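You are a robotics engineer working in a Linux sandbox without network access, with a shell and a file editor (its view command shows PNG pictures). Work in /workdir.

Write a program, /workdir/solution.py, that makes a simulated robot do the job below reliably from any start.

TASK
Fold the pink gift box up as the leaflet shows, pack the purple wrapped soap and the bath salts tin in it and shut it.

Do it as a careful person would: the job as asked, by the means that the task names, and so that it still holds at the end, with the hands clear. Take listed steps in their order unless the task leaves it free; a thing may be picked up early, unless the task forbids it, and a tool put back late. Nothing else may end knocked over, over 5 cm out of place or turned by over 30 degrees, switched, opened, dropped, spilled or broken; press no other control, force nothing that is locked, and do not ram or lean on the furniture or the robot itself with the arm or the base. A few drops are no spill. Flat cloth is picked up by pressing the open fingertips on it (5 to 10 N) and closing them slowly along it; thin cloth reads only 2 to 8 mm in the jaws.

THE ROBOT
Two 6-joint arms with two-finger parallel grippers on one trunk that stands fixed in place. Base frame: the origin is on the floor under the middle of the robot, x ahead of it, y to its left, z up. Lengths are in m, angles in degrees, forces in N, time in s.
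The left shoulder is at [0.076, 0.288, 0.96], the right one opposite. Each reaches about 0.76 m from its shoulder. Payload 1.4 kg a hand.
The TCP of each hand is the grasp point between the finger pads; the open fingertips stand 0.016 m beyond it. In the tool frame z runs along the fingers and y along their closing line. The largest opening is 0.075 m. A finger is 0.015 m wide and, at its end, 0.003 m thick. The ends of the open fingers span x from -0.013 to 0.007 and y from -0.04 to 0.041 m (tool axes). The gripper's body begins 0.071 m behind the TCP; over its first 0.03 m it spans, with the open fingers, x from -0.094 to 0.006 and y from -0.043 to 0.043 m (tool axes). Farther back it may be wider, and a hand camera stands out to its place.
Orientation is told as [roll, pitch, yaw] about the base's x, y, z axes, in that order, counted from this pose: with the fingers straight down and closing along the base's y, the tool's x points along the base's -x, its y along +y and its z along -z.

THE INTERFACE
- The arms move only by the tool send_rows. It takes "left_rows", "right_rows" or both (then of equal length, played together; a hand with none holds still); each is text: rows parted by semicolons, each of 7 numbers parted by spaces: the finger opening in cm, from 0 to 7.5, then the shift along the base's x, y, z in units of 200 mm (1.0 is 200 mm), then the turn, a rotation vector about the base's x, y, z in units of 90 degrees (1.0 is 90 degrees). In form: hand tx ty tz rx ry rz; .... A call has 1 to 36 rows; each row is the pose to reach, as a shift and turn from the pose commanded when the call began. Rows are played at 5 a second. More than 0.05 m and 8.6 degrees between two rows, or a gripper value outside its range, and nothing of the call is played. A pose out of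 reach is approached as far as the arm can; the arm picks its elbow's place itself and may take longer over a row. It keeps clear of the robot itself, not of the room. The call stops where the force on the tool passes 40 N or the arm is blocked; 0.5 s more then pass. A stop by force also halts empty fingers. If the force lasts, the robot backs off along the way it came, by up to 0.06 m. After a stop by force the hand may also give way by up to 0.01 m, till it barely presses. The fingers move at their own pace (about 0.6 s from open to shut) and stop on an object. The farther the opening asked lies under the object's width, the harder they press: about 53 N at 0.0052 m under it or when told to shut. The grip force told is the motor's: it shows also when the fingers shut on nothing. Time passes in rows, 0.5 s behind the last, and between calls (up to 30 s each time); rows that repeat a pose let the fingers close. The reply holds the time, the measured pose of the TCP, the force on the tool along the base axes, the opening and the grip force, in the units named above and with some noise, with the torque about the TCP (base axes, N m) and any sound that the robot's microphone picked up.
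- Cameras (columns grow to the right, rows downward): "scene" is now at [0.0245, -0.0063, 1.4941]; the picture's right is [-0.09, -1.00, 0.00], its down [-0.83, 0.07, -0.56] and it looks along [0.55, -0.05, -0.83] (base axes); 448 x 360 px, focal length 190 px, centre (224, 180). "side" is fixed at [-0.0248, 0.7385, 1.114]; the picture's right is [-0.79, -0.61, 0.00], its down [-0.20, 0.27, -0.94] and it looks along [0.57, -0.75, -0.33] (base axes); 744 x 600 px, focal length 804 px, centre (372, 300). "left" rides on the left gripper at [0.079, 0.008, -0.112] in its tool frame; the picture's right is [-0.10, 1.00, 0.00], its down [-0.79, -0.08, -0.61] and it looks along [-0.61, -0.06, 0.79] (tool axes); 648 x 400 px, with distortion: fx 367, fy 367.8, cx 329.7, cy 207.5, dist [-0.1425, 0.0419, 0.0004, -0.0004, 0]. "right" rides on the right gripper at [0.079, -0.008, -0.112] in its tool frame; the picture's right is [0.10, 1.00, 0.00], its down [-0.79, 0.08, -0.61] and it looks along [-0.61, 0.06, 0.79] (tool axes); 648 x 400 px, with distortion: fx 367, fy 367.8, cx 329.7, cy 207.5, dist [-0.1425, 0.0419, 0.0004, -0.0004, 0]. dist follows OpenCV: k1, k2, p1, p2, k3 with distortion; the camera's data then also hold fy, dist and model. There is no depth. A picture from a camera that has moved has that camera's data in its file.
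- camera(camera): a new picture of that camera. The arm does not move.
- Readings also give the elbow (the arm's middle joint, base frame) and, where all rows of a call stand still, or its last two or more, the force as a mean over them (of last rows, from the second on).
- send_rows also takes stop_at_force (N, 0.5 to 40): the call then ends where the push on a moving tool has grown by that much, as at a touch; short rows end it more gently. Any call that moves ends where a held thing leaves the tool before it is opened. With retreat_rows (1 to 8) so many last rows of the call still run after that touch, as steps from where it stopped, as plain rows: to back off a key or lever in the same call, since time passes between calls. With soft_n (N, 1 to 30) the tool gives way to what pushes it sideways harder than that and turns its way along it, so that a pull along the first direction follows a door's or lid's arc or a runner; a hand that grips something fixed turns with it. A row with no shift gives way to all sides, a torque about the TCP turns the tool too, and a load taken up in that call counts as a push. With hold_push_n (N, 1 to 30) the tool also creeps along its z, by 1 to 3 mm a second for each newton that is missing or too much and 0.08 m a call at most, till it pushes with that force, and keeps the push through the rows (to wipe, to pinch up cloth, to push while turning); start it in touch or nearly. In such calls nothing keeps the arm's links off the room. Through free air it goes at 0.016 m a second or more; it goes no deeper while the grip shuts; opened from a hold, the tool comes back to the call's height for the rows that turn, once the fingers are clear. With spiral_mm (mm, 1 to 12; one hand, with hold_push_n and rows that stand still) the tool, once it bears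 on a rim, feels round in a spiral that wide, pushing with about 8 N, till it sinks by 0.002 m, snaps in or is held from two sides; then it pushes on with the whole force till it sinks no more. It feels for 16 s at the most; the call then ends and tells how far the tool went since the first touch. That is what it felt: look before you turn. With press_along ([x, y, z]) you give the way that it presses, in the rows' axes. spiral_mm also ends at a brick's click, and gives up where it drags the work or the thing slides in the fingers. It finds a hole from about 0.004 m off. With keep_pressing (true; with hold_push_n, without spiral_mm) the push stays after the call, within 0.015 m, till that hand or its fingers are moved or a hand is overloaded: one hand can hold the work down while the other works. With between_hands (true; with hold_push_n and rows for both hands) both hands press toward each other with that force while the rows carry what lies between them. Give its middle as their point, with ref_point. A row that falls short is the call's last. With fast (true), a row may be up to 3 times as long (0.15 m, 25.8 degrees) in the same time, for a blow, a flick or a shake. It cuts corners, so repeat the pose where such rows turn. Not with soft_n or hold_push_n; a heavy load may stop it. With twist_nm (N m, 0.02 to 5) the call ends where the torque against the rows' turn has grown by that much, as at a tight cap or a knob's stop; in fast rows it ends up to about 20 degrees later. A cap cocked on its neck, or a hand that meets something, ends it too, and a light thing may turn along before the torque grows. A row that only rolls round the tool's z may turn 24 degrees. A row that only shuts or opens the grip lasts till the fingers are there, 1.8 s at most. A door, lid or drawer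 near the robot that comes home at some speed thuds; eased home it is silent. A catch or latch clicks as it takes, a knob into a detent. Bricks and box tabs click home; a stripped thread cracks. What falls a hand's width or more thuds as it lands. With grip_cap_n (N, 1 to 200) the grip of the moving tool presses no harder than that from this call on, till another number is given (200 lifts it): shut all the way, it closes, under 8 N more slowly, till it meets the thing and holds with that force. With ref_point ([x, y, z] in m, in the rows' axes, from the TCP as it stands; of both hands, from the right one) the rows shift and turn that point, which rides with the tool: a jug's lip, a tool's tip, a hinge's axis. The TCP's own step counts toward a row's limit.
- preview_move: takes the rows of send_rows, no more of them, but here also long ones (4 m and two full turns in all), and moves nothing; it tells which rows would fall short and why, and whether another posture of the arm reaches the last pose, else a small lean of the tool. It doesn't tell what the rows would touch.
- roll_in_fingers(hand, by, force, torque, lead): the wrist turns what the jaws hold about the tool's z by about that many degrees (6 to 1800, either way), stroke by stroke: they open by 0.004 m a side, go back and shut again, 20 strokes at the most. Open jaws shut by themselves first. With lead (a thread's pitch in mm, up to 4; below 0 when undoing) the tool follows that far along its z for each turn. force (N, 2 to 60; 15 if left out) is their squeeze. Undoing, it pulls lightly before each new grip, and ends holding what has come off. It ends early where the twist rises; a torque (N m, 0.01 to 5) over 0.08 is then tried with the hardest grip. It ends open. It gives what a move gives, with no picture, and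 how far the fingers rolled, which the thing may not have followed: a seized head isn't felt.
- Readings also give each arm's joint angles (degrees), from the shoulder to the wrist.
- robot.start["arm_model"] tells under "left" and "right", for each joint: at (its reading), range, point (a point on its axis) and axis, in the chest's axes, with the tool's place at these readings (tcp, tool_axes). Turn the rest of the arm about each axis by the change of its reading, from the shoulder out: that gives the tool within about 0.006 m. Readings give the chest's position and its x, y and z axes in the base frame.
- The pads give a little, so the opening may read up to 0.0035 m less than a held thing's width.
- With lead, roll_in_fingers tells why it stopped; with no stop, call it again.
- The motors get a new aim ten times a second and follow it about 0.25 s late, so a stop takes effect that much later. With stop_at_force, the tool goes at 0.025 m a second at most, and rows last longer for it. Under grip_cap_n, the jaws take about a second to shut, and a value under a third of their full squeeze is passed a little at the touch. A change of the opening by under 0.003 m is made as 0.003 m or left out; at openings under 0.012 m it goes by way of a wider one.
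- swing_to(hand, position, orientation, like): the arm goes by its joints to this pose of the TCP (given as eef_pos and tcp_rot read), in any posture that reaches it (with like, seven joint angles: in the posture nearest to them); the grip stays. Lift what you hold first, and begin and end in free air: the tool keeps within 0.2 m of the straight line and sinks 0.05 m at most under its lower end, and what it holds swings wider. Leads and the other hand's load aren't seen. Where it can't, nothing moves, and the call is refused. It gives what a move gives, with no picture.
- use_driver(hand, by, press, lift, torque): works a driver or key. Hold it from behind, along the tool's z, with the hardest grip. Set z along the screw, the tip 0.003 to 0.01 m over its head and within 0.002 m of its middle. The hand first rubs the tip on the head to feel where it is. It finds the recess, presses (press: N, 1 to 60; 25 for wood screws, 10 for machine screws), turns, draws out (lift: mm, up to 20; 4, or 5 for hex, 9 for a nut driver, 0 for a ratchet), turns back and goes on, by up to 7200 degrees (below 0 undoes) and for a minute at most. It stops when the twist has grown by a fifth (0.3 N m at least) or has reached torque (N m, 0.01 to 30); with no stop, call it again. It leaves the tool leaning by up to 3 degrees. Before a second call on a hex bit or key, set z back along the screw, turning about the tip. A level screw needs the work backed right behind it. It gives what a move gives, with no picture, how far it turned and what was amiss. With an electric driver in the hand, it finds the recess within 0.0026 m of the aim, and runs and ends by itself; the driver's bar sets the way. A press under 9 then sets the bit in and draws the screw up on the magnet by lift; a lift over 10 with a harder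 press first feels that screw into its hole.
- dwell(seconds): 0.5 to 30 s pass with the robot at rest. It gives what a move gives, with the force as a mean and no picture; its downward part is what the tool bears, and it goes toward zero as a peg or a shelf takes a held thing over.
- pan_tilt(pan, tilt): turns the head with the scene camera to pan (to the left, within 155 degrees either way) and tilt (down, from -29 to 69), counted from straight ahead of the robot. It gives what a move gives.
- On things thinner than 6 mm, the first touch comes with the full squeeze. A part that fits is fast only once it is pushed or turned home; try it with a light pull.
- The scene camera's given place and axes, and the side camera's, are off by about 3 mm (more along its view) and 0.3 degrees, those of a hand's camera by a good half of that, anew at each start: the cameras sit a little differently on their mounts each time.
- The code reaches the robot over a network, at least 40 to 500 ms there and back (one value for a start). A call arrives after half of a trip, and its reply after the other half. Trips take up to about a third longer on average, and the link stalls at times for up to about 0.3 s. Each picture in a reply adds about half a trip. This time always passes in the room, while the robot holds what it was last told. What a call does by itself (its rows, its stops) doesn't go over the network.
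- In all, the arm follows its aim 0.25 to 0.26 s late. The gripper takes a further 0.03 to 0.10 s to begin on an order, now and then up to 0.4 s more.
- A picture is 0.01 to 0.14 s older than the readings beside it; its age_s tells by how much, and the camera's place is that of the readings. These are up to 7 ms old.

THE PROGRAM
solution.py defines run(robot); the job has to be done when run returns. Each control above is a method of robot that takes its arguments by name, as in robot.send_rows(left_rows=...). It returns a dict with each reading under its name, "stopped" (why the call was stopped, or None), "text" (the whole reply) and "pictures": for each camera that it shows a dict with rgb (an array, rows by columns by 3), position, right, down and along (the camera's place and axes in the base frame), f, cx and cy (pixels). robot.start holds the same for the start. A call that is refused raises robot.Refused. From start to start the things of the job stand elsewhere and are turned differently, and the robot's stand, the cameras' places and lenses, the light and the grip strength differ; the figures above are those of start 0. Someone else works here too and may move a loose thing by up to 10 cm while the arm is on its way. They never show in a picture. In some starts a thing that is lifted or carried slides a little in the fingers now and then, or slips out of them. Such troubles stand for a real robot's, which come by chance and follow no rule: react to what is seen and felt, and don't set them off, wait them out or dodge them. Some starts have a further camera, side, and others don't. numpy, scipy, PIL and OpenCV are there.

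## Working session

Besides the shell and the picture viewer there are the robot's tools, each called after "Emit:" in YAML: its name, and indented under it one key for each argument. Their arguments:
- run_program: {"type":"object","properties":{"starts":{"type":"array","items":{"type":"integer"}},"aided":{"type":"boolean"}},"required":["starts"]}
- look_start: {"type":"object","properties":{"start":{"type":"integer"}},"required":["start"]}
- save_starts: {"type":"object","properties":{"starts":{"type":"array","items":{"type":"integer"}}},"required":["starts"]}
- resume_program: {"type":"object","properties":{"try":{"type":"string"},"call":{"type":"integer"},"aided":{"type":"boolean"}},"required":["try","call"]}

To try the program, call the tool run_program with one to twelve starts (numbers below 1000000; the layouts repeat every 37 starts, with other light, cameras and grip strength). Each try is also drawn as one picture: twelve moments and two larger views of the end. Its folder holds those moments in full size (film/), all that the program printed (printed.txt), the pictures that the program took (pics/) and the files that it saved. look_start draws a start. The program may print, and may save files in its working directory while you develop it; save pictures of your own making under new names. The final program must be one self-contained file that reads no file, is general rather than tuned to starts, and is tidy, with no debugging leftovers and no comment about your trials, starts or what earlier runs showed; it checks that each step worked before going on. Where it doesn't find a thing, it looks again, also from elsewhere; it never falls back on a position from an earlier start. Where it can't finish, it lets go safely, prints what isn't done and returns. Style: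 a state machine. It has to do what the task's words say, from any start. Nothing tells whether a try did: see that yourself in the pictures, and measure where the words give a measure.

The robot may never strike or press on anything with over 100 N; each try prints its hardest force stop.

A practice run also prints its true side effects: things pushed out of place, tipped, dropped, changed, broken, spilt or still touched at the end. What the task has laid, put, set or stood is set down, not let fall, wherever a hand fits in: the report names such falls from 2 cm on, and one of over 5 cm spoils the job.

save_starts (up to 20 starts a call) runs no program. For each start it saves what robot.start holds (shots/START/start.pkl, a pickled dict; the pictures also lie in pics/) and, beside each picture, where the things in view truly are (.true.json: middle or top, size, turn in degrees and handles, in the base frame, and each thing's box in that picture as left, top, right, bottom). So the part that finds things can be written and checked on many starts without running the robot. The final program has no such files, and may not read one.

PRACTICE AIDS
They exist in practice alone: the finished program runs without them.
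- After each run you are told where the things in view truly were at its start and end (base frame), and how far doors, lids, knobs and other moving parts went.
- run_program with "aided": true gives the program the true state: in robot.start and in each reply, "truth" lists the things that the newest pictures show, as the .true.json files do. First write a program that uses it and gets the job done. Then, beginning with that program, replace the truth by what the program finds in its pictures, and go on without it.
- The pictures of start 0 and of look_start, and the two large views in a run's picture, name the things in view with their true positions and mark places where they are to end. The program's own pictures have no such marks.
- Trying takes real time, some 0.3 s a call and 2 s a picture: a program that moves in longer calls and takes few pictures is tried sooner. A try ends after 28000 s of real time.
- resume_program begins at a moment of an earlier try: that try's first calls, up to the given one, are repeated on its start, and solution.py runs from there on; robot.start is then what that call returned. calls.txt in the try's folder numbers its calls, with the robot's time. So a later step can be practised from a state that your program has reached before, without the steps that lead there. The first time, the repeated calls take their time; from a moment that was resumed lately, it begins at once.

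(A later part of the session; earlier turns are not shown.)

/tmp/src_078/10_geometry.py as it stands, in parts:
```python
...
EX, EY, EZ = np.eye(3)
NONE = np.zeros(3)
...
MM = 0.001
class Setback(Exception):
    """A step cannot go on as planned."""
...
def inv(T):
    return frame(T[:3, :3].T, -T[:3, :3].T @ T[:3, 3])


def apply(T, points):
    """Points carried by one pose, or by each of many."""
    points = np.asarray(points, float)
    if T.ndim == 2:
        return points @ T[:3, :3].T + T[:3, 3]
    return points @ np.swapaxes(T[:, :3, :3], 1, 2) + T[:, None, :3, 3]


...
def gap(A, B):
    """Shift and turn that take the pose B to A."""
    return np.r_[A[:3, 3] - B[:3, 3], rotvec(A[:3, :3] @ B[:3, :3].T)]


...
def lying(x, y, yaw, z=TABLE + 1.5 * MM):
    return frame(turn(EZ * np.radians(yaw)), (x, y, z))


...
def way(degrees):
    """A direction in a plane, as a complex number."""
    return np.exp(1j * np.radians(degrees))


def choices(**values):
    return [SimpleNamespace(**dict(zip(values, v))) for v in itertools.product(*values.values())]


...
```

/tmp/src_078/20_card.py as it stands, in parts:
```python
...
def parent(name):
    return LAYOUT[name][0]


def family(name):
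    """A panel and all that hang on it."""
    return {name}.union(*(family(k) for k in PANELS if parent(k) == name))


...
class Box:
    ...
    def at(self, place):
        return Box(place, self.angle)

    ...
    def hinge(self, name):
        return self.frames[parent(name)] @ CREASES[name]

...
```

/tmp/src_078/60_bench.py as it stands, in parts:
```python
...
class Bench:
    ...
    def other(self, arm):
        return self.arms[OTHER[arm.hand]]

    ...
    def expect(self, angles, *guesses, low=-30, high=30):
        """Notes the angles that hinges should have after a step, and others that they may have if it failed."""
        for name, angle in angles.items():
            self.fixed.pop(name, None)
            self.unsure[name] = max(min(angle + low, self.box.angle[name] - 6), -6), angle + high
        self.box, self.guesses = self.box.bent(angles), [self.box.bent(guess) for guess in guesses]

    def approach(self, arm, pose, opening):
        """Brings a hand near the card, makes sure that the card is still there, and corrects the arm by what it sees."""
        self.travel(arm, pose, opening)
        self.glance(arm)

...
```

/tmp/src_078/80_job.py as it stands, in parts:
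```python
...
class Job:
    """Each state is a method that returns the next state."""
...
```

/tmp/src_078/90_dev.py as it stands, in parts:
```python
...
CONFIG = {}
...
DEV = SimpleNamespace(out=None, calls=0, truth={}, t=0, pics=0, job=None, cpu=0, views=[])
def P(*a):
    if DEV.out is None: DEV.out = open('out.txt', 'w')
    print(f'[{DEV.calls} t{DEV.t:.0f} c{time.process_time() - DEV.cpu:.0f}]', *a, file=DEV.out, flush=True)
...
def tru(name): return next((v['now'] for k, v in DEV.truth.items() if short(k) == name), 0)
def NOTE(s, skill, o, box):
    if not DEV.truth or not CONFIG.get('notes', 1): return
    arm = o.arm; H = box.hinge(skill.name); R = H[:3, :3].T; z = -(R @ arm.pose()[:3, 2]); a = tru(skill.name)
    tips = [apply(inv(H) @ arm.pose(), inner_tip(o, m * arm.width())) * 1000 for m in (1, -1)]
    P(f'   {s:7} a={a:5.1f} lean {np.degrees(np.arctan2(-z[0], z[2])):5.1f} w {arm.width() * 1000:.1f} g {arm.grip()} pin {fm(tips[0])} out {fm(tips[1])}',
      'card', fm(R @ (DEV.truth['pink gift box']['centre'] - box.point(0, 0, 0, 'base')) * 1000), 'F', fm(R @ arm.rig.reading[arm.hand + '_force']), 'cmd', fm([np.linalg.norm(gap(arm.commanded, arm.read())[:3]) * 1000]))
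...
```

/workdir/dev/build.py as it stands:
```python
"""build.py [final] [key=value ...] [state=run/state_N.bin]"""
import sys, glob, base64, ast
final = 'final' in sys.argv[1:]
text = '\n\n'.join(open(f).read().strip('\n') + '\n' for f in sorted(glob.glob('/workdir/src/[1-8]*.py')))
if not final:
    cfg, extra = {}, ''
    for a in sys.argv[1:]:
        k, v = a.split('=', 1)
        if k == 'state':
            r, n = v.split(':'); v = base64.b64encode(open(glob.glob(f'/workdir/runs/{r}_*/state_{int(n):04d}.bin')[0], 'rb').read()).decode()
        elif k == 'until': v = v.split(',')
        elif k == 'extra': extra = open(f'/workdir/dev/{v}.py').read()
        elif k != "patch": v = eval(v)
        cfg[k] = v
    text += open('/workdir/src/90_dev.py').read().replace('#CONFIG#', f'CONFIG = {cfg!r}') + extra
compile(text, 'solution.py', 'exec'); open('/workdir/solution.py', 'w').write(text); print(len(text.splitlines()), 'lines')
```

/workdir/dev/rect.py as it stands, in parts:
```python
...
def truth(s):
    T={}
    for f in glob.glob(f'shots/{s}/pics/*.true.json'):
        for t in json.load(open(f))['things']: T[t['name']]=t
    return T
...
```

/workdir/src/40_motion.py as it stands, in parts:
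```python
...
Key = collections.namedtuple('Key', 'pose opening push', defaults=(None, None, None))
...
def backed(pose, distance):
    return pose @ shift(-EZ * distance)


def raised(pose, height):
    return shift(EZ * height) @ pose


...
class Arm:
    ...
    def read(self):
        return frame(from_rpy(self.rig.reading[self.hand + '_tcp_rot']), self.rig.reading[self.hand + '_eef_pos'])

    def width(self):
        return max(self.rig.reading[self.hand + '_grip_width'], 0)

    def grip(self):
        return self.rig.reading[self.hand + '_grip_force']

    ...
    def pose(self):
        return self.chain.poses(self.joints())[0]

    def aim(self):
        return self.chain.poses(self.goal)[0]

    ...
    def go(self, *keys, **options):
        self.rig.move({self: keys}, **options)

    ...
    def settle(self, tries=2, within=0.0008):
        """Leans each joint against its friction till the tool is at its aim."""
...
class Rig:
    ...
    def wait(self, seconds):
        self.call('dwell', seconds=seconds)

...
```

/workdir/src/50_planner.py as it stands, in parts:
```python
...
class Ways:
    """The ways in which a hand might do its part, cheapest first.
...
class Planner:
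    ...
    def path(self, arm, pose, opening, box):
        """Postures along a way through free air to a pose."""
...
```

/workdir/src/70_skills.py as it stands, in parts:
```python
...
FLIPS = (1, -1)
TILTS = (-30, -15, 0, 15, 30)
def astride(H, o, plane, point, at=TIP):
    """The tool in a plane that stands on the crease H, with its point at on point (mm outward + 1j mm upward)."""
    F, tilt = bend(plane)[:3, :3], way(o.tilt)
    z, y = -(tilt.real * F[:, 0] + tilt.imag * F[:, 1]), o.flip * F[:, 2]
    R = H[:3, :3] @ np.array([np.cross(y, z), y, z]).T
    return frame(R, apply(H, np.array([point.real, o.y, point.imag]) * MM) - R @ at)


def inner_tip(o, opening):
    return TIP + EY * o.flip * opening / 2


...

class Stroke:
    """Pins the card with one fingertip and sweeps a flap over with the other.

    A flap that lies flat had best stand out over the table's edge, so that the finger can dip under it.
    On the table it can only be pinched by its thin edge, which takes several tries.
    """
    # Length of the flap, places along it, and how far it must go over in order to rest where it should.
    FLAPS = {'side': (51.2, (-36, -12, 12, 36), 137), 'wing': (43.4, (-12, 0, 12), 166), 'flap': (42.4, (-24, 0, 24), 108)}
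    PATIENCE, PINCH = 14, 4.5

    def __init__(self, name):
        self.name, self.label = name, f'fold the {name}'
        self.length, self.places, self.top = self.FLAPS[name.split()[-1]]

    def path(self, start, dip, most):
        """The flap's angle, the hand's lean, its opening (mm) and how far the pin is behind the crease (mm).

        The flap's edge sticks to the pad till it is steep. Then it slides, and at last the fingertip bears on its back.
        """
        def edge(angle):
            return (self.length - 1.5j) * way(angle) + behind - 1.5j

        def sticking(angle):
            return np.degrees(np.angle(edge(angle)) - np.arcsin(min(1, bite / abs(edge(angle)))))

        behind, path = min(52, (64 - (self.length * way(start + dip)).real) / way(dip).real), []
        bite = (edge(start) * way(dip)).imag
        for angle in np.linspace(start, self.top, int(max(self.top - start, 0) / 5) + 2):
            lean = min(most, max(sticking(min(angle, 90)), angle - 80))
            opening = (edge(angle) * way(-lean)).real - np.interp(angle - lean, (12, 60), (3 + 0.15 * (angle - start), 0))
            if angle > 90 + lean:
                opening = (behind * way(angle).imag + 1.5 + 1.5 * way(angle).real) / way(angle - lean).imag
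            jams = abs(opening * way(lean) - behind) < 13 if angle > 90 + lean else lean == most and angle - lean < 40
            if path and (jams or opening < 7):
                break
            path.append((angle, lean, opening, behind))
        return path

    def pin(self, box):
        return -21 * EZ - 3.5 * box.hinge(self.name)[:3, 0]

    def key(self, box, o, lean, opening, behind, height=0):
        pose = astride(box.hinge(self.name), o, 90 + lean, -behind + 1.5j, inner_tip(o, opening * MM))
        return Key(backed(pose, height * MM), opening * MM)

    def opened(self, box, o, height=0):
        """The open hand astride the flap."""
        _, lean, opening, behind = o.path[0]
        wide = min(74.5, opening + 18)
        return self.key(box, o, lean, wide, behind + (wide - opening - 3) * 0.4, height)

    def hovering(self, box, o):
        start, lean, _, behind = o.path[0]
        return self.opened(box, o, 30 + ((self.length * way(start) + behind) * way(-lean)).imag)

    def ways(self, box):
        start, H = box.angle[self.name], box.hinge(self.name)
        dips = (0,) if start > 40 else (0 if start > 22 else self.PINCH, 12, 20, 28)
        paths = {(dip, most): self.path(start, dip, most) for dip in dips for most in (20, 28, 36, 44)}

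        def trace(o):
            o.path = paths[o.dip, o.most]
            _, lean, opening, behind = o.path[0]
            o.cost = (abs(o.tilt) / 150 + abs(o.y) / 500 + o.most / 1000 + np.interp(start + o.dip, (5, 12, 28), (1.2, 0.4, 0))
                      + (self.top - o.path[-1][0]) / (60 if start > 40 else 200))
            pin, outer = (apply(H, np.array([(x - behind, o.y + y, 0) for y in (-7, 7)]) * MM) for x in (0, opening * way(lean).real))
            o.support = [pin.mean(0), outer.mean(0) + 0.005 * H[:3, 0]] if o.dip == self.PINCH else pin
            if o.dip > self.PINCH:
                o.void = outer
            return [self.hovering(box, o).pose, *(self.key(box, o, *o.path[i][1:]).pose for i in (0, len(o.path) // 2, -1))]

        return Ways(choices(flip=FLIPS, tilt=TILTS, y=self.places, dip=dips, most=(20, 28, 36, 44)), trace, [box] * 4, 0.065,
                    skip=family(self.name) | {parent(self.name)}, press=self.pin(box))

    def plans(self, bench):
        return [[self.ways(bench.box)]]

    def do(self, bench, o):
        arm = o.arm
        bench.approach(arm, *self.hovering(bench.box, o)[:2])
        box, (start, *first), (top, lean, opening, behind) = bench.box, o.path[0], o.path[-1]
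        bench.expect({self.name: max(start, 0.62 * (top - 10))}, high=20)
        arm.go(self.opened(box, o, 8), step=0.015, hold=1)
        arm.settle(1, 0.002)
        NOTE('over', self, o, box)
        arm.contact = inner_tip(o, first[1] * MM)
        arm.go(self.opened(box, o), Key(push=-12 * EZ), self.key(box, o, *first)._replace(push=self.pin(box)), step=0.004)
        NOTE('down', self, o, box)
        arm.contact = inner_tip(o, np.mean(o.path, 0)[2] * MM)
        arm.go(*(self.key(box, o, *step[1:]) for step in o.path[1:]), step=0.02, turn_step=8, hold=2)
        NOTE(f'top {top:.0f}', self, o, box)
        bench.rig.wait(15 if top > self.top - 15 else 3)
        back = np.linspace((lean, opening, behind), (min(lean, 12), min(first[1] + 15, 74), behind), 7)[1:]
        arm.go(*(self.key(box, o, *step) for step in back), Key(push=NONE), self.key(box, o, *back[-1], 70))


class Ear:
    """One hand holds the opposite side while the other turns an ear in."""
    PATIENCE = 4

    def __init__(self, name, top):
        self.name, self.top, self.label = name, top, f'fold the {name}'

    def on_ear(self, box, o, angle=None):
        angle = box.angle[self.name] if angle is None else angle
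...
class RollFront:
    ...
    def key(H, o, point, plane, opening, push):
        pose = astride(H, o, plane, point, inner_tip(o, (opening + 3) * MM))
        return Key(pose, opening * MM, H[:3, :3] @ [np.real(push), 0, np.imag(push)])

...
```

Emit:
resume_program:
  try: "067_start2"
  call: 28
  aided: true

```text
start 2: the program ran to its end; ended at 230 s after 107 calls; force stops 0; side effects: none; picture: runs/080_start2/film.png
truly, at the start (base frame, m): pink gift box middle [0.426, 0.262, 0.721], turned -176.0 degrees; purple wrapped soap middle [0.491, -0.143, 0.734], turned -78.0 degrees; pink gift box inside top [0.426, 0.261, 0.723], turned -176.0 degrees; bath salts tin middle [0.406, -0.155, 0.734], turned -82.0 degrees; pink gift box right back ear middle [0.326, 0.159, 0.721], turned to 0.0 degrees (shut 90.0, open 0.0); pink gift box right side middle [0.319, 0.256, 0.721], turned to -0.0 degrees (shut 90.0, open 0.0); pink gift box right lid wing middle [0.342, 0.064, 0.721], turned to 0.0 degrees (shut 90.0, open 0.0); pink gift box back wall middle [0.432, 0.165, 0.721], turned to -0.0 degrees (shut 90.0, open 0.0); pink gift box right front ear middle [0.313, 0.353, 0.721], turned to -0.0 degrees (shut 90.0, open 0.0); pink gift box lid middle [0.438, 0.073, 0.721], turned to 0.0 degrees (shut 90.0, open 0.0); pink gift box front wall middle [0.42, 0.359, 0.721], turned to -0.0 degrees (shut 90.0, open 0.0); pink gift box wall top middle [0.418, 0.388, 0.721], turned to -0.0 degrees (shut 90.0, open 0.0); pink gift box lid flap middle [0.444, -0.014, 0.721], turned to 0.0 degrees (shut 90.0, open 0.0); pink gift box left back ear middle [0.539, 0.173, 0.721], turned to 0.0 degrees (shut 90.0, open 0.0); pink gift box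 inner wall middle [0.416, 0.417, 0.721], turned to -0.0 degrees (shut 90.0, open 0.0); pink gift box left side middle [0.533, 0.269, 0.721], turned to -0.0 degrees (shut 90.0, open 0.0)
truly, at the end (base frame, m): pink gift box middle [0.44, 0.262, 0.722], turned -177.0 degrees; purple wrapped soap middle [0.491, -0.143, 0.734], turned -78.0 degrees; pink gift box inside top [0.44, 0.26, 0.723], turned -177.0 degrees; bath salts tin middle [0.406, -0.155, 0.734], turned -82.0 degrees; pink gift box right side middle [0.333, 0.257, 0.722], turned to 0.1 degrees (shut 90.0, open 0.0); pink gift box right front ear middle [0.328, 0.354, 0.722], turned to 0.0 degrees (shut 90.0, open 0.0); pink gift box right back ear middle [0.338, 0.16, 0.722], turned to 0.0 degrees (shut 90.0, open 0.0); pink gift box front wall middle [0.435, 0.359, 0.722], turned to 0.0 degrees (shut 90.0, open 0.0); pink gift box back wall middle [0.444, 0.165, 0.722], turned to 0.0 degrees (shut 90.0, open 0.0); pink gift box wall top middle [0.433, 0.388, 0.722], turned to -0.0 degrees (shut 90.0, open 0.0); pink gift box inner wall middle [0.432, 0.417, 0.722], turned to -0.0 degrees (shut 90.0, open 0.0); pink gift box right lid wing middle [0.353, 0.065, 0.722], turned to 0.0 degrees (shut 90.0, open 0.0); pink gift box left side middle [0.547, 0.268, 0.722], turned to 0.0 degrees (shut 90.0, open 0.0); pink gift box lid middle [0.449, 0.073, 0.722], turned to -0.0 degrees (shut 90.0, open 0.0); pink gift box left front ear middle [0.542, 0.365, 0.722], turned to 0.0 degrees (shut 90.0, open 0.0); pink gift box left back ear middle [0.551, 0.171, 0.722], turned to 0.0 degrees (shut 90.0, open 0.0)
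truly, parts that move: pink gift box right back ear turns from 90 (shut) to 0 (open) degrees: 0 at the start, 0 to 0 on the way, 0 at the end; pink gift box right side turns from 90 (shut) to 0 (open) degrees: -0 at the start, -0 to 0.1 on the way, 0.1 at the end; pink gift box right lid wing turns from 90 (shut) to 0 (open) degrees: 0 at the start, 0 to 0 on the way, 0 at the end; pink gift box back wall turns from 90 (shut) to 0 (open) degrees: -0 at the start, -0 to -0 on the way, 0 at the end; pink gift box right front ear turns from 90 (shut) to 0 (open) degrees: -0 at the start, -0 to -0 on the way, 0 at the end; pink gift box lid turns from 90 (shut) to 0 (open) degrees: 0 at the start, 0 to 0 on the way, -0 at the end; pink gift box front wall turns from 90 (shut) to 0 (open) degrees: -0 at the start, -0 to -0 on the way, 0 at the end; pink gift box wall top turns from 90 (shut) to 0 (open) degrees: -0 at the start, -0 to -0 on the way, -0 at the end
```

```bash
cd /workdir; d=$(ls -d runs/* | tail -1); echo $d; sed -e "s/^\[[^]]*\]//" $d/out.txt | cut -c1-150
```

```text
runs/080_start2
   glance n 51/68 share 0.75 score 4958 missed ['iw'] view [ 0.2 -1.2  0.6 -0.1  0.  -0.1] box 0,1
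 right side {}
    drag    a= -0.0 lean  -4.5 w 64.0 g 1.2 pin -5,-2,1 out 59,-2,-4 card 0,0,0 F 3,1,4 cmd 23
    down    a=  0.0 lean  -2.4 w 63.5 g 0.1 pin -4,-3,-2 out 60,-3,-4 card 0,0,0 F 6,-1,21 cmd 31
    squeeze a=  0.0 lean  -2.2 w 60.2 g 0.1 pin -3,-3,-2 out 57,-3,-4 card 0,0,0 F 5,0,20 cmd 31
    up      a=  0.0 lean   7.9 w 60.0 g 0.1 pin -4,-3,-1 out 56,-3,7 card 0,0,0 F 4,0,20 cmd 28
       [(0.0, 0.1), (0.0, 0.1), (0.0, 0.1), (0.0, 0.1)]
 right side {'rate': 3}
    drag    a=  0.0 lean  -3.7 w 64.3 g 1.5 pin -2,-3,0 out 62,-4,-4 card 0,0,1 F 6,-1,9 cmd 27
    down    a=  0.0 lean  -2.3 w 63.8 g 0.1 pin 0,-5,-2 out 63,-5,-4 card 0,0,0 F 5,0,20 cmd 30
    squeeze a=  0.0 lean  -2.5 w 60.5 g 0.0 pin 0,-5,-2 out 60,-5,-4 card 0,-1,0 F 5,-1,22 cmd 30
    up      a=  0.0 lean   8.4 w 60.2 g 0.0 pin -1,-5,-1 out 59,-5,7 card 0,-1,0 F 4,-1,22 cmd 27
       [(0.0, 0.2), (0.0, 0.1), (0.0, 0.1), (0.0, 0.0)]
 right side {'behind': 6}
    drag    a=  0.0 lean  -3.6 w 57.5 g 1.2 pin 5,-4,0 out 63,-4,-4 card 0,0,1 F 5,0,2 cmd 27
    down    a=  0.0 lean  -5.6 w 57.0 g 0.1 pin -14,-7,1 out 43,-6,-4 card -10,1,1 F -1,0,15 cmd 44
    squeeze a=  0.0 lean  -5.4 w 53.7 g 0.1 pin -11,-7,1 out 42,-6,-4 card -10,1,1 F 0,0,16 cmd 41
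    up      a=  0.0 lean   4.2 w 53.5 g 0.0 pin -12,-7,-1 out 41,-6,2 card -10,1,0 F 4,-1,20 cmd 29
       [(0.0, 0.0), (0.0, 0.1), (0.0, 0.1), (0.0, 0.0)]
 right side {'behind': 19}
    drag    a=  0.0 lean  -4.1 w 70.7 g 0.4 pin -7,0,1 out 63,-1,-4 card 0,0,1 F 6,0,4 cmd 27
    down    a=  0.0 lean  -2.3 w 70.5 g 0.1 pin -6,-3,-2 out 65,-3,-4 card 0,0,0 F 5,0,20 cmd 32
    squeeze a=  0.0 lean  -2.3 w 66.3 g 0.0 pin -5,-2,-2 out 61,-2,-4 card 0,0,0 F 5,0,21 cmd 33
    up      a=  0.0 lean   8.3 w 66.0 g 0.0 pin -6,-2,-1 out 60,-2,8 card 0,0,0 F 4,0,23 cmd 30
       [(0.0, 0.1), (0.0, 0.0), (0.0, 0.1), (0.0, 0.0)]
 right side {'squeeze': 6.5}
    drag    a=  0.0 lean  -3.2 w 64.3 g 1.5 pin -1,-4,0 out 63,-4,-4 card 0,0,1 F 3,0,5 cmd 27
    down    a=  0.0 lean  -2.2 w 64.0 g 0.0 pin 1,-5,-2 out 65,-5,-4 card 0,0,1 F 3,-1,21 cmd 31
    squeeze a=  0.0 lean  -2.2 w 57.5 g 0.0 pin 2,-5,-2 out 60,-5,-4 card 1,0,1 F 5,-1,21 cmd 31
    up      a=  0.0 lean   8.5 w 57.5 g 0.0 pin 1,-6,-2 out 58,-5,7 card 1,0,0 F 3,-1,21 cmd 28
       [(0.0, 0.1), (0.0, 0.1), (0.0, 0.0), (0.0, 0.0)]
 right side {'share': 0.1}
    drag    a=  0.0 lean  -3.2 w 64.5 g 1.0 pin -1,-4,0 out 64,-4,-4 card 0,0,1 F 4,0,6 cmd 27
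    down    a=  0.0 lean  -2.1 w 64.3 g 0.1 pin 1,-5,-2 out 65,-5,-4 card 0,0,1 F 5,-1,21 cmd 36
    squeeze a=  0.0 lean  -2.1 w 61.0 g 0.1 pin 1,-6,-2 out 62,-5,-4 card 0,0,1 F 4,0,21 cmd 36
    up      a=  0.0 lean   7.9 w 60.7 g 0.1 pin 1,-5,-2 out 61,-4,6 card 0,0,0 F 4,-1,20 cmd 28
       [(0.0, 0.0), (0.0, 0.1), (0.0, 0.2), (0.0, 0.0)]
 right side {'inward': 0}
    drag    a=  0.0 lean  -3.7 w 64.0 g 1.2 pin -1,-4,0 out 62,-4,-4 card 0,0,1 F 6,0,7 cmd 27
    down    a=  0.0 lean  -1.6 w 63.8 g 0.1 pin 3,-5,-2 out 67,-5,-4 card 0,0,1 F 0,0,21 cmd 53
    squeeze a=  0.0 lean  -1.7 w 60.5 g 0.2 pin 3,-6,-2 out 64,-6,-4 card 0,0,1 F 2,-1,22 cmd 53
    up      a=  0.0 lean   8.6 w 60.5 g 0.0 pin 3,-5,-2 out 63,-5,7 card 0,0,1 F 0,0,21 cmd 40
       [(0.0, 0.0), (0.0, 0.0), (0.0, 0.0), (0.0, 0.1)]
 right side {'pin': 12, 'inward': 2}
    drag    a=  0.0 lean  -4.0 w 64.5 g 1.0 pin -2,-3,1 out 62,-3,-4 card 0,0,1 F 5,0,6 cmd 26
    down    a=  0.0 lean  -2.5 w 64.3 g 0.0 pin -1,-4,-1 out 63,-4,-4 card 0,0,0 F 3,1,11 cmd 16
    squeeze a=  0.0 lean  -2.6 w 61.0 g 0.1 pin 0,-4,-1 out 61,-4,-4 card 0,0,0 F 3,0,10 cmd 16
    up      a=  0.0 lean   8.0 w 61.0 g 0.0 pin -1,-5,-1 out 60,-4,7 card 0,0,0 F 3,0,12 cmd 15
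       [(0.0, 0.1), (0.0, 0.0), (0.0, 0.0), (0.0, 0.0)]
 right side {'tilt': 15}
    drag    a=  0.0 lean  -4.2 w 64.3 g 1.7 pin -3,-2,2 out 61,-2,-2 card 0,0,1 F 5,1,7 cmd 26
    down    a=  0.0 lean  -2.0 w 63.8 g 0.1 pin -1,-1,-1 out 63,-1,-3 card 0,0,0 F 4,-1,21 cmd 27
    squeeze a=  0.0 lean  -2.2 w 61.0 g 2.0 pin -1,-1,0 out 60,-1,-3 card 0,0,0 F 3,-1,21 cmd 27
    up      a=  0.0 lean   8.3 w 60.2 g 0.1 pin -1,-2,0 out 58,-1,8 card 0,0,0 F 4,-1,21 cmd 25
       [(0.0, 0.0), (0.0, 0.1), (0.0, 0.2), (0.0, 0.0)]
 right side {'tilt': -15}
    drag    a=  0.0 lean  -4.7 w 64.5 g 0.9 pin -5,0,3 out 59,-1,-2 card 0,0,1 F 5,-2,9 cmd 23
    down    a=  0.0 lean  -2.2 w 64.0 g 0.0 pin -4,-4,-1 out 60,-3,-3 card 0,0,0 F 5,0,26 cmd 43
    squeeze a=  0.0 lean  -2.3 w 61.0 g 0.1 pin -3,-4,-1 out 58,-3,-3 card 0,0,0 F 4,0,24 cmd 43
    up      a=  0.0 lean   8.0 w 60.5 g 0.1 pin -4,-4,-1 out 56,-3,8 card 0,0,0 F 4,-2,21 cmd 44
       [(0.0, 0.0), (0.0, 0.0), (0.0, 0.1), (0.0, 0.0)]
 END 440,262,722 yaw -177.0 tilt 0  {} setbacks 0
```

```bash
cd /workdir; cat > dev/x5.py <<'E'

def experiment(self):
    bench = self.bench; arm = bench.arms['left']
    for name, flip, trials in CONFIG['trials']:
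        sk = Stroke(name); o = SimpleNamespace(flip=flip, tilt=0, y=0, dip=4.5, most=30, arm=arm, path=sk.path(0, 4.5, 30))
        bench.approach(arm, *sk.hovering(bench.box, o)[:2])
        for t0 in trials:
            t = SimpleNamespace(**{**dict(behind=8, lean=8, pin=22, inward=4, share=0.3, tilt=0, close=0, rate=25, n=3, g=3), **t0})
            o.tilt = t.tilt; tb = DEV.truth['pink gift box']
            box = bench.box.at(lying(*tb['centre'][:2], tb['yaw'])); H = box.hinge(name); out = H[:3, 0]
            span = sk.length + t.behind; wide = min(74.5, span + 13); push = -t.pin * EZ - t.inward * out
            arm.go(sk.key(box, o, -3, wide, t.behind + (wide - span) * 0.55, 8)._replace(push=NONE), step=0.015, hold=1)
            arm.settle(1, 0.002)
            arm.contact = inner_tip(o, (1 - 2 * t.share) * span * MM)
            arm.go(sk.key(box, o, -3, wide, t.behind + (wide - span) * 0.55), Key(push=-14 * EZ), step=0.004)
            level = -3 - np.degrees(gap(arm.pose(), arm.aim())[3:] @ H[:3, 1])
            w = span
            for i in range(5):
                arm.go(sk.key(box, o, level, w, t.behind)._replace(push=push), hold=2)
                if arm.grip() > t.g: break
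                w -= 3.2
            P(name, t0, 'level %.1f' % level, i); NOTE('squeeze', sk, o, box)
            arm.contact = inner_tip(o, span * MM)
            arm.go(sk.key(box, o, t.lean, w - t.close, t.behind), turn_step=t.rate, **(dict(fast=True) if t.rate > 8.5 else {}))
            NOTE('up', sk, o, box); a = []
            for _ in range(t.n): bench.rig.wait(0.5); a.append((round(tru(name), 1), arm.grip()))
            P('     ', a)
            arm.go(sk.key(box, o, 0, 74, t.behind), Key(push=NONE), sk.key(box, o, 0, 74, t.behind + 4, 15))
        arm.go(raised(arm.aim(), 0.05))
Job.choose = experiment
E
python3 dev/build.py state=067:28 moves=0 extra=x5 "trials=[('right side',-1,[{},{},dict(rate=3),dict(behind=15),dict(g=10),dict(close=3.2),dict(tilt=15),dict(tilt=-15),dict(lean=3),dict(lean=3,g=10)])]"
```

```text
2331 lines
```

Emit:
resume_program:
  try: "067_start2"
  call: 28
  aided: true

```text
start 2: the program ran to its end; ended at 217 s after 96 calls; force stops 0; side effects: none; picture: runs/081_start2/film.png
truly, at the start (base frame, m): pink gift box middle [0.426, 0.262, 0.721], turned -176.0 degrees; purple wrapped soap middle [0.491, -0.143, 0.734], turned -78.0 degrees; pink gift box inside top [0.426, 0.261, 0.723], turned -176.0 degrees; bath salts tin middle [0.406, -0.155, 0.734], turned -82.0 degrees; pink gift box right back ear middle [0.326, 0.159, 0.721], turned to 0.0 degrees (shut 90.0, open 0.0); pink gift box right side middle [0.319, 0.256, 0.721], turned to -0.0 degrees (shut 90.0, open 0.0); pink gift box right lid wing middle [0.342, 0.064, 0.721], turned to 0.0 degrees (shut 90.0, open 0.0); pink gift box back wall middle [0.432, 0.165, 0.721], turned to -0.0 degrees (shut 90.0, open 0.0); pink gift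 box right front ear middle [0.313, 0.353, 0.721], turned to -0.0 degrees (shut 90.0, open 0.0); pink gift box lid middle [0.438, 0.073, 0.721], turned to 0.0 degrees (shut 90.0, open 0.0); pink gift box front wall middle [0.42, 0.359, 0.721], turned to -0.0 degrees (shut 90.0, open 0.0); pink gift box wall top middle [0.418, 0.388, 0.721], turned to -0.0 degrees (shut 90.0, open 0.0); pink gift box lid flap middle [0.444, -0.014, 0.721], turned to 0.0 degrees (shut 90.0, open 0.0); pink gift box left back ear middle [0.539, 0.173, 0.721], turned to 0.0 degrees (shut 90.0, open 0.0); pink gift box inner wall middle [0.416, 0.417, 0.721], turned to -0.0 degrees (shut 90.0, open 0.0); pink gift box left side middle [0.533, 0.269, 0.721], turned to -0.0 degrees (shut 90.0, open 0.0)
truly, at the end (base frame, m): pink gift box middle [0.407, 0.263, 0.722], turned -174.0 degrees; purple wrapped soap middle [0.491, -0.143, 0.734], turned -78.0 degrees; pink gift box inside top [0.408, 0.261, 0.723], turned -174.0 degrees; bath salts tin middle [0.406, -0.155, 0.734], turned -82.0 degrees; pink gift box right side middle [0.301, 0.252, 0.722], turned to 0.1 degrees (shut 90.0, open 0.0); pink gift box right front ear middle [0.291, 0.349, 0.722], turned to 0.1 degrees (shut 90.0, open 0.0); pink gift box right back ear middle [0.311, 0.156, 0.722], turned to 0.0 degrees (shut 90.0, open 0.0); pink gift box front wall middle [0.397, 0.36, 0.722], turned to 0.1 degrees (shut 90.0, open 0.0); pink gift box back wall middle [0.417, 0.166, 0.722], turned to 0.0 degrees (shut 90.0, open 0.0); pink gift box wall top middle [0.394, 0.388, 0.722], turned to -0.0 degrees (shut 90.0, open 0.0); pink gift box inner wall middle [0.391, 0.417, 0.722], turned to -0.0 degrees (shut 90.0,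 open 0.0); pink gift box right lid wing middle [0.331, 0.062, 0.722], turned to 0.0 degrees (shut 90.0, open 0.0); pink gift box left side middle [0.514, 0.274, 0.722], turned to 0.1 degrees (shut 90.0, open 0.0); pink gift box lid middle [0.427, 0.075, 0.722], turned to -0.0 degrees (shut 90.0, open 0.0); pink gift box left front ear middle [0.504, 0.371, 0.722], turned to 0.0 degrees (shut 90.0, open 0.0); pink gift box left back ear middle [0.524, 0.178, 0.722], turned to 0.2 degrees (shut 90.0, open 0.0)
truly, parts that move: pink gift box right back ear turns from 90 (shut) to 0 (open) degrees: 0 at the start, 0 to 0.1 on the way, 0 at the end; pink gift box right side turns from 90 (shut) to 0 (open) degrees: -0 at the start, -0 to 13.9 on the way, 0.1 at the end; pink gift box right lid wing turns from 90 (shut) to 0 (open) degrees: 0 at the start, 0 to 0 on the way, 0 at the end; pink gift box back wall turns from 90 (shut) to 0 (open) degrees: -0 at the start, -0 to 0.1 on the way, 0 at the end; pink gift box right front ear turns from 90 (shut) to 0 (open) degrees: -0 at the start, -0 to 0.1 on the way, 0.1 at the end; pink gift box lid turns from 90 (shut) to 0 (open) degrees: 0 at the start, -0.1 to 0 on the way, -0 at the end; pink gift box front wall turns from 90 (shut) to 0 (open) degrees: -0 at the start, -0 to 0.2 on the way, 0.1 at the end; pink gift box wall top turns from 90 (shut) to 0 (open) degrees: -0 at the start, -0 to -0 on the way, -0 at the end
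```

```bash
cd /workdir; d=$(ls -d runs/* | tail -1); echo $d; sed -e "s/^\[[^]]*\]//" $d/out.txt | cut -c1-150
```

```text
runs/081_start2
   glance n 55/68 share 0.81 score 4972 missed [] view [ 0.1 -1.3  0.5 -0.1  0.  -0.1] box 0,1
 right side {} level -2.0 0
    squeeze a=  0.9 lean  -1.9 w 61.2 g 10.6 pin -9,-2,-2 out 52,-2,-4 card 3,-1,0 F 6,1,20 cmd 27
    up      a= 12.5 lean   7.4 w 61.0 g 7.9 pin -10,-2,-2 out 51,-2,6 card 3,-1,0 F 5,0,22 cmd 30
       [(12.5, 7.1), (12.5, 7.6), (12.5, 7.7)]
 right side {} level -2.1 0
    squeeze a=  1.2 lean  -1.7 w 61.2 g 8.5 pin -9,-3,-2 out 52,-3,-3 card 3,0,0 F 6,-1,23 cmd 28
    up      a= 13.2 lean   7.9 w 60.7 g 5.4 pin -9,-3,-2 out 51,-3,7 card 3,0,0 F 6,-2,22 cmd 29
       [(13.2, 5.6), (13.2, 5.5), (13.2, 5.4)]
 right side {'rate': 3} level -2.0 1
    squeeze a=  1.7 lean  -1.4 w 59.0 g 15.0 pin -7,-2,-2 out 52,-2,-3 card 2,0,0 F 7,0,22 cmd 26
    up      a= 13.5 lean   8.4 w 58.5 g 12.4 pin -8,-2,-2 out 50,-2,7 card 2,0,0 F 5,0,22 cmd 30
       [(13.5, 11.9), (13.5, 11.7), (13.5, 12.0)]
 right side {'behind': 15} level -2.2 0
    squeeze a=  0.2 lean  -2.4 w 67.5 g 7.8 pin -16,-2,-2 out 51,-1,-5 card 2,0,0 F 6,0,23 cmd 27
    up      a= 13.9 lean   7.8 w 67.0 g 3.5 pin -17,-2,-2 out 50,-1,7 card 1,0,0 F 6,-1,22 cmd 29
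       [(13.9, 3.7), (13.9, 3.5), (13.9, 3.4)]
 right side {'g': 10} level -1.9 1
    squeeze a=  1.9 lean  -1.3 w 59.7 g 23.2 pin -7,-2,-2 out 53,-2,-3 card 3,0,0 F 7,0,22 cmd 26
    up      a= 13.8 lean   8.5 w 59.2 g 19.6 pin -7,-2,-1 out 51,-2,7 card 3,0,0 F 5,-1,23 cmd 30
       [(13.8, 19.3), (13.8, 19.3), (13.8, 18.4)]
 right side {'close': 3.2} level -1.8 1
    squeeze a=  1.8 lean  -1.4 w 59.0 g 15.6 pin -7,-2,-2 out 52,-2,-3 card 3,0,0 F 7,-1,22 cmd 25
    up      a= 12.5 lean   8.6 w 54.0 g 4.7 pin -4,-2,-2 out 49,-2,7 card 1,0,0 F 7,-1,23 cmd 31
       [(12.6, 4.3), (12.5, 4.7), (12.5, 4.5)]
 right side {'tilt': 15} level -2.4 0
    squeeze a=  0.3 lean  -2.0 w 61.0 g 7.9 pin -9,2,-1 out 52,1,-3 card 2,0,0 F 7,-1,22 cmd 19
    up      a= 12.1 lean   7.6 w 60.5 g 4.7 pin -10,1,0 out 50,1,8 card 2,0,0 F 6,0,22 cmd 25
       [(12.2, 5.0), (12.2, 5.1), (12.2, 4.8)]
 right side {'tilt': -15} level -2.2 0
    squeeze a=  0.2 lean  -2.3 w 60.7 g 9.6 pin -10,-3,-1 out 51,-3,-3 card 1,0,0 F 6,0,22 cmd 39
    up      a= 12.1 lean   7.5 w 60.2 g 7.4 pin -10,-3,-1 out 49,-2,7 card 1,0,0 F 6,-1,21 cmd 44
       [(12.1, 7.4), (12.1, 6.8), (12.1, 6.1)]
 right side {'lean': 3} level -2.0 0
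    squeeze a=  1.5 lean  -1.5 w 61.0 g 9.0 pin -8,-3,-1 out 53,-2,-3 card 4,0,0 F 8,0,23 cmd 26
    up      a=  7.5 lean   3.5 w 60.7 g 8.1 pin -7,-2,-2 out 53,-2,2 card 4,0,0 F 5,0,22 cmd 27
       [(7.5, 8.0), (7.5, 7.8), (7.5, 8.1)]
 right side {'lean': 3, 'g': 10} level -2.0 1
    squeeze a=  1.8 lean  -1.4 w 59.7 g 23.3 pin -8,-2,-2 out 52,-2,-3 card 3,0,0 F 7,1,22 cmd 25
    up      a=  7.4 lean   3.8 w 57.3 g 7.7 pin -6,-2,-2 out 51,-2,2 card 2,0,0 F 5,0,21 cmd 27
       [(7.4, 7.4), (7.4, 7.4), (7.4, 7.3)]
 END 407,263,722 yaw -174.0 tilt 0  {} setbacks 0
```

```bash
cd /workdir; python3 - <<'E'
p='src/70_skills.py'; s=open(p).read()
a=s.index('class Stroke:'); b=s.index('class Ear:')
new='''class Stroke:
    """Pins the card with one fingertip and sweeps a flap over with the other.

    A flap springs back by about half, so each stroke takes it further than the last. One that lies flat is
    pinched by its edge or, where it stands out over the table's edge, met by a finger that dips under it.
    """
    # Length of the flap, places along it, and how far it must go over in order to rest where it should.
    FLAPS = {'side': (51.2, (-36, -12, 12, 36), 137), 'wing': (43.4, (-12, 0, 12), 166), 'flap': (42.4, (-24, 0, 24), 108)}
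    # The hand's outward lean (its dip) at which the outer fingertip rests on the table.
    PATIENCE, PINCH = 14, 4

    def __init__(self, name):
        self.name, self.label = name, f'fold the {name}'
        self.length, self.places, self.top = self.FLAPS[name.split()[-1]]

    def behind(self, start, dip, opening):
        """How far behind the crease the pin is (mm) if the pad meets the flap's edge at this opening."""
        return (opening - (self.length * way(start + dip)).real) / way(dip).real

    def path(self, start, dip, most, behind):
        """The flap's angle, the hand's lean and its opening (mm).

        The flap's edge sticks to the pad till it is steep. Then it slides, and at last the fingertip bears on its back.
        """
        def edge(angle):
            return (self.length - 1.5j) * way(angle) + behind - 1.5j

        def sticking(angle):
            return np.degrees(np.angle(edge(angle)) - np.arcsin(min(1, bite / abs(edge(angle)))))

        bite, path = (edge(start) * way(dip)).imag, []
        for angle in np.linspace(start, self.top, int(max(self.top - start, 0) / 5) + 2):
            lean = min(most, max(sticking(min(angle, 90)), angle - 80))
            opening = (edge(angle) * way(-lean)).real - np.interp(angle - lean, (40, 80), (3, 0))
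            if angle > 90 + lean:
                opening = (behind * way(angle).imag + 1.5 + 1.5 * way(angle).real) / way(angle - lean).imag
            jams = abs(opening * way(lean) - behind) < 13 if angle > 90 + lean else lean == most and angle - lean < 40
            if path and (jams or opening < 7):
                break
            path.append((angle, lean, opening))
        return path

    def pin(self, box):
        return -22 * EZ - 4 * box.hinge(self.name)[:3, 0]

    def key(self, box, o, lean, opening, height=0, wider=0):
        pose = astride(box.hinge(self.name), o, 90 + lean, -o.behind - 0.3 * wider + 1.5j, inner_tip(o, (opening + wider) * MM))
        return Key(backed(pose, height * MM), (opening + wider) * MM)

    def opened(self, box, o, height=0):
        """The open hand astride the flap."""
        _, lean, opening = o.path[0]
        return self.key(box, o, lean, opening, height, min(74.5 - opening, 18))

    def hovering(self, box, o):
        start, lean, _ = o.path[0]
        return self.opened(box, o, 30 + ((self.length * way(start) + o.behind) * way(-lean)).imag)

    def plans(self, bench):
        box, mosts = bench.box, (20, 28, 36, 44)
        start, H = box.angle[self.name], box.hinge(self.name)
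        dips = (0,) if start > 40 else (0 if start > 22 else self.PINCH, 12, 20, 28)
        behinds = {dip: min(52, self.behind(start, dip, 64)) for dip in dips}
        paths = {(dip, most): self.path(start, dip, most, behinds[dip]) for dip in dips for most in mosts}

        def trace(o):
            o.behind, o.path = behinds[o.dip], paths[o.dip, o.most]
            o.cost = (abs(o.tilt) / 150 + abs(o.y) / 500 + o.most / 1000 + np.interp(start + o.dip, (4, 28), (0.2, 0))
                      + (self.top - o.path[-1][0]) / (60 if start > 40 else 400))
            pin, outer = (apply(H, np.array([(x - o.behind, o.y + y, 0) for y in (-7, 7)]) * MM)
                          for x in (0, o.path[0][2] * way(o.dip).real))
            o.support = [pin.mean(0), outer.mean(0) + 0.005 * H[:3, 0]] if o.dip == self.PINCH else pin
            if o.dip > self.PINCH:
                o.void = outer
            return [self.hovering(box, o).pose, *(self.key(box, o, *o.path[i][1:]).pose for i in (0, len(o.path) // 2, -1))]

        return [[Ways(choices(flip=FLIPS, tilt=TILTS, y=self.places, dip=dips, most=mosts), trace, [box] * 4, 0.065,
                      skip=family(self.name) | {parent(self.name)}, press=self.pin(box))]]

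    def felt(self, box, o):
        """The hand's lean, and how far its pin is behind the crease (mm), as the arm's readings have them."""
        pose = inv(box.hinge(self.name)) @ o.arm.pose()
        return np.degrees(np.arctan2(pose[0, 2], -pose[2, 2])), -apply(pose, inner_tip(o, o.arm.width()))[0] / MM

    def pin_down(self, box, o):
        o.arm.go(self.opened(box, o, 8)._replace(push=NONE), step=0.015, hold=1)
        o.arm.settle(1, 0.002)
        o.arm.contact = inner_tip(o, o.arm.opening)
        o.arm.go(self.opened(box, o), Key(push=self.pin(box)), step=0.004)
        o.behind = self.felt(box, o)[1]
        NOTE('down', self, o, box)

    def seize(self, box, o, lean):
        """Closes on a low flap's edge. The outer fingertip is eased up while something holds it, be it the table or the edge."""
        arm, opening, (level, behind) = o.arm, o.arm.opening / MM, self.felt(box, o)
        for _ in range(16):
            (now, pin), firm = self.felt(box, o), arm.grip() > 6
            if firm and now > level + 2.5:
                return lean
            if self.behind(box.angle[self.name], o.dip, opening) < min(pin - 10, 3):
                break
            lean, behind = lean + (1.3 if firm or pin < behind - 1.2 else 0), pin
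            opening -= 0 if firm else 3.2
            arm.contact = inner_tip(o, opening * MM)
            arm.go(self.key(box, o, lean, opening), hold=0 if firm else 1)
            NOTE(f'{lean:.1f}', self, o, box)
        arm.go(Key(push=NONE), Key(backed(arm.aim(), 0.012), 0.0745))
        raise Setback(f'the {self.name} has not been seized')

    def do(self, bench, o):
        arm = o.arm
        bench.approach(arm, *self.hovering(bench.box, o)[:2])
        box, start, lean = bench.box, o.path[0][0], -o.dip - 1
        self.pin_down(box, o)
        if start + o.dip < 18:
            bench.expect({self.name: start})
            lean = self.seize(box, o, -o.dip)
            o.behind = self.behind(start, o.dip, arm.width() / MM)
        path = [step for step in self.path(start, o.dip, o.most, o.behind) if step[1] > lean]
        top, lean, opening = path[-1]
        bench.expect({self.name: max(start, 0.62 * (top - 10))}, high=20)
        arm.contact = inner_tip(o, np.mean(path, 0)[2] * MM)
        arm.go(*(self.key(box, o, *step[1:]) for step in path), step=0.02, turn_step=8, hold=2)
        NOTE(f'top {top:.0f}', self, o, box)
        bench.rig.wait(15 if top > self.top - 15 else 3)
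        back = np.linspace((lean, opening), (min(lean, 12), min(o.path[0][2] + 15, 74)), 7)[1:]
        arm.go(*(self.key(box, o, *step) for step in back), Key(push=NONE), self.key(box, o, *back[-1], 70))


'''
s=s[:a]+new+s[b:]
open(p,'w').write(s)
E
python3 dev/build.py state=067:28 until=ear moves=0
```

```text
2334 lines
```

Emit:
resume_program:
  try: "067_start2"
  call: 28
  aided: true

```text
start 2: the program ran to its end; ended at 755 s after 291 calls; force stops 2, the hardest at 40 N; side effects: none; picture: runs/082_start2/film.png
truly, at the start (base frame, m): pink gift box middle [0.426, 0.262, 0.721], turned -176.0 degrees; purple wrapped soap middle [0.491, -0.143, 0.734], turned -78.0 degrees; pink gift box inside top [0.426, 0.261, 0.723], turned -176.0 degrees; bath salts tin middle [0.406, -0.155, 0.734], turned -82.0 degrees; pink gift box right back ear middle [0.326, 0.159, 0.721], turned to 0.0 degrees (shut 90.0, open 0.0); pink gift box right side middle [0.319, 0.256, 0.721], turned to -0.0 degrees (shut 90.0, open 0.0); pink gift box right lid wing middle [0.342, 0.064, 0.721], turned to 0.0 degrees (shut 90.0, open 0.0); pink gift box back wall middle [0.432, 0.165, 0.721], turned to -0.0 degrees (shut 90.0, open 0.0); pink gift box right front ear middle [0.313, 0.353, 0.721], turned to -0.0 degrees (shut 90.0, open 0.0); pink gift box lid middle [0.438, 0.073, 0.721], turned to 0.0 degrees (shut 90.0, open 0.0); pink gift box front wall middle [0.42, 0.359, 0.721], turned to -0.0 degrees (shut 90.0, open 0.0); pink gift box wall top middle [0.418, 0.388, 0.721], turned to -0.0 degrees (shut 90.0, open 0.0); pink gift box lid flap middle [0.444, -0.014, 0.721], turned to 0.0 degrees (shut 90.0, open 0.0); pink gift box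 left back ear middle [0.539, 0.173, 0.721], turned to 0.0 degrees (shut 90.0, open 0.0); pink gift box inner wall middle [0.416, 0.417, 0.721], turned to -0.0 degrees (shut 90.0, open 0.0); pink gift box left side middle [0.533, 0.269, 0.721], turned to -0.0 degrees (shut 90.0, open 0.0)
truly, at the end (base frame, m): pink gift box middle [0.369, 0.376, 0.722], turned 95.0 degrees; purple wrapped soap middle [0.491, -0.143, 0.734], turned -78.0 degrees; pink gift box inside top [0.367, 0.375, 0.723], turned 95.0 degrees; bath salts tin middle [0.406, -0.155, 0.734], turned -82.0 degrees; pink gift box left back ear middle [0.28, 0.28, 0.746], turned to 0.0 degrees (shut 90.0, open 0.0); pink gift box left side middle [0.376, 0.289, 0.747], turned to 77.0 degrees (shut 90.0, open 0.0); pink gift box back wall middle [0.272, 0.367, 0.722], turned to -0.1 degrees (shut 90.0, open 0.0); pink gift box right back ear middle [0.265, 0.454, 0.746], turned to 0.1 degrees (shut 90.0, open 0.0); pink gift box right side middle [0.361, 0.463, 0.747], turned to 76.8 degrees (shut 90.0, open 0.0); pink gift box lid middle [0.18, 0.359, 0.72], turned to -1.3 degrees (shut 90.0, open 0.0); pink gift box left front ear middle [0.473, 0.297, 0.746], turned to 0.2 degrees (shut 90.0, open 0.0); pink gift box left lid wing middle [0.185, 0.263, 0.72], turned to 0.2 degrees (shut 90.0, open 0.0); pink gift box front wall middle [0.466, 0.384, 0.722], turned to 0.1 degrees (shut 90.0, open 0.0); pink gift box right front ear middle [0.459, 0.471, 0.746], turned to -0.1 degrees (shut 90.0, open 0.0); pink gift box right lid wing middle [0.169, 0.455, 0.72], turned to 0.1 degrees (shut 90.0, open 0.0); pink gift box wall top middle [0.495, 0.386, 0.722], turned to -0.1 degrees (shut 90.0,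 open 0.0)
truly, parts that move: pink gift box right back ear turns from 90 (shut) to 0 (open) degrees: 0 at the start, 0 to 1 on the way, 0.1 at the end; pink gift box right side turns from 90 (shut) to 0 (open) degrees: -0 at the start, -0 to 132.4 on the way, 76.8 at the end; pink gift box right lid wing turns from 90 (shut) to 0 (open) degrees: 0 at the start, 0 to 0.1 on the way, 0.1 at the end; pink gift box back wall turns from 90 (shut) to 0 (open) degrees: -0 at the start, -0.9 to 0.2 on the way, -0.1 at the end; pink gift box right front ear turns from 90 (shut) to 0 (open) degrees: -0 at the start, -0.1 to 0.7 on the way, -0.1 at the end; pink gift box lid turns from 90 (shut) to 0 (open) degrees: 0 at the start, -1.4 to 0 on the way, -1.3 at the end; pink gift box front wall turns from 90 (shut) to 0 (open) degrees: -0 at the start, -0 to 0.9 on the way, 0.1 at the end; pink gift box wall top turns from 90 (shut) to 0 (open) degrees: -0 at the start, -0.1 to -0 on the way, -0.1 at the end
Setback: the right side has not been seized
Setback: the right side has not been seized
Setback: the right side has not been seized
Setback: stopped in row 2 (left hand): the force on the tool passed its limit at 40 N (the readings are from after the stop)
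Setback: stopped in row 4 (left hand): the force on the tool passed its limit at 40 N (the readings are from after the stop)
```

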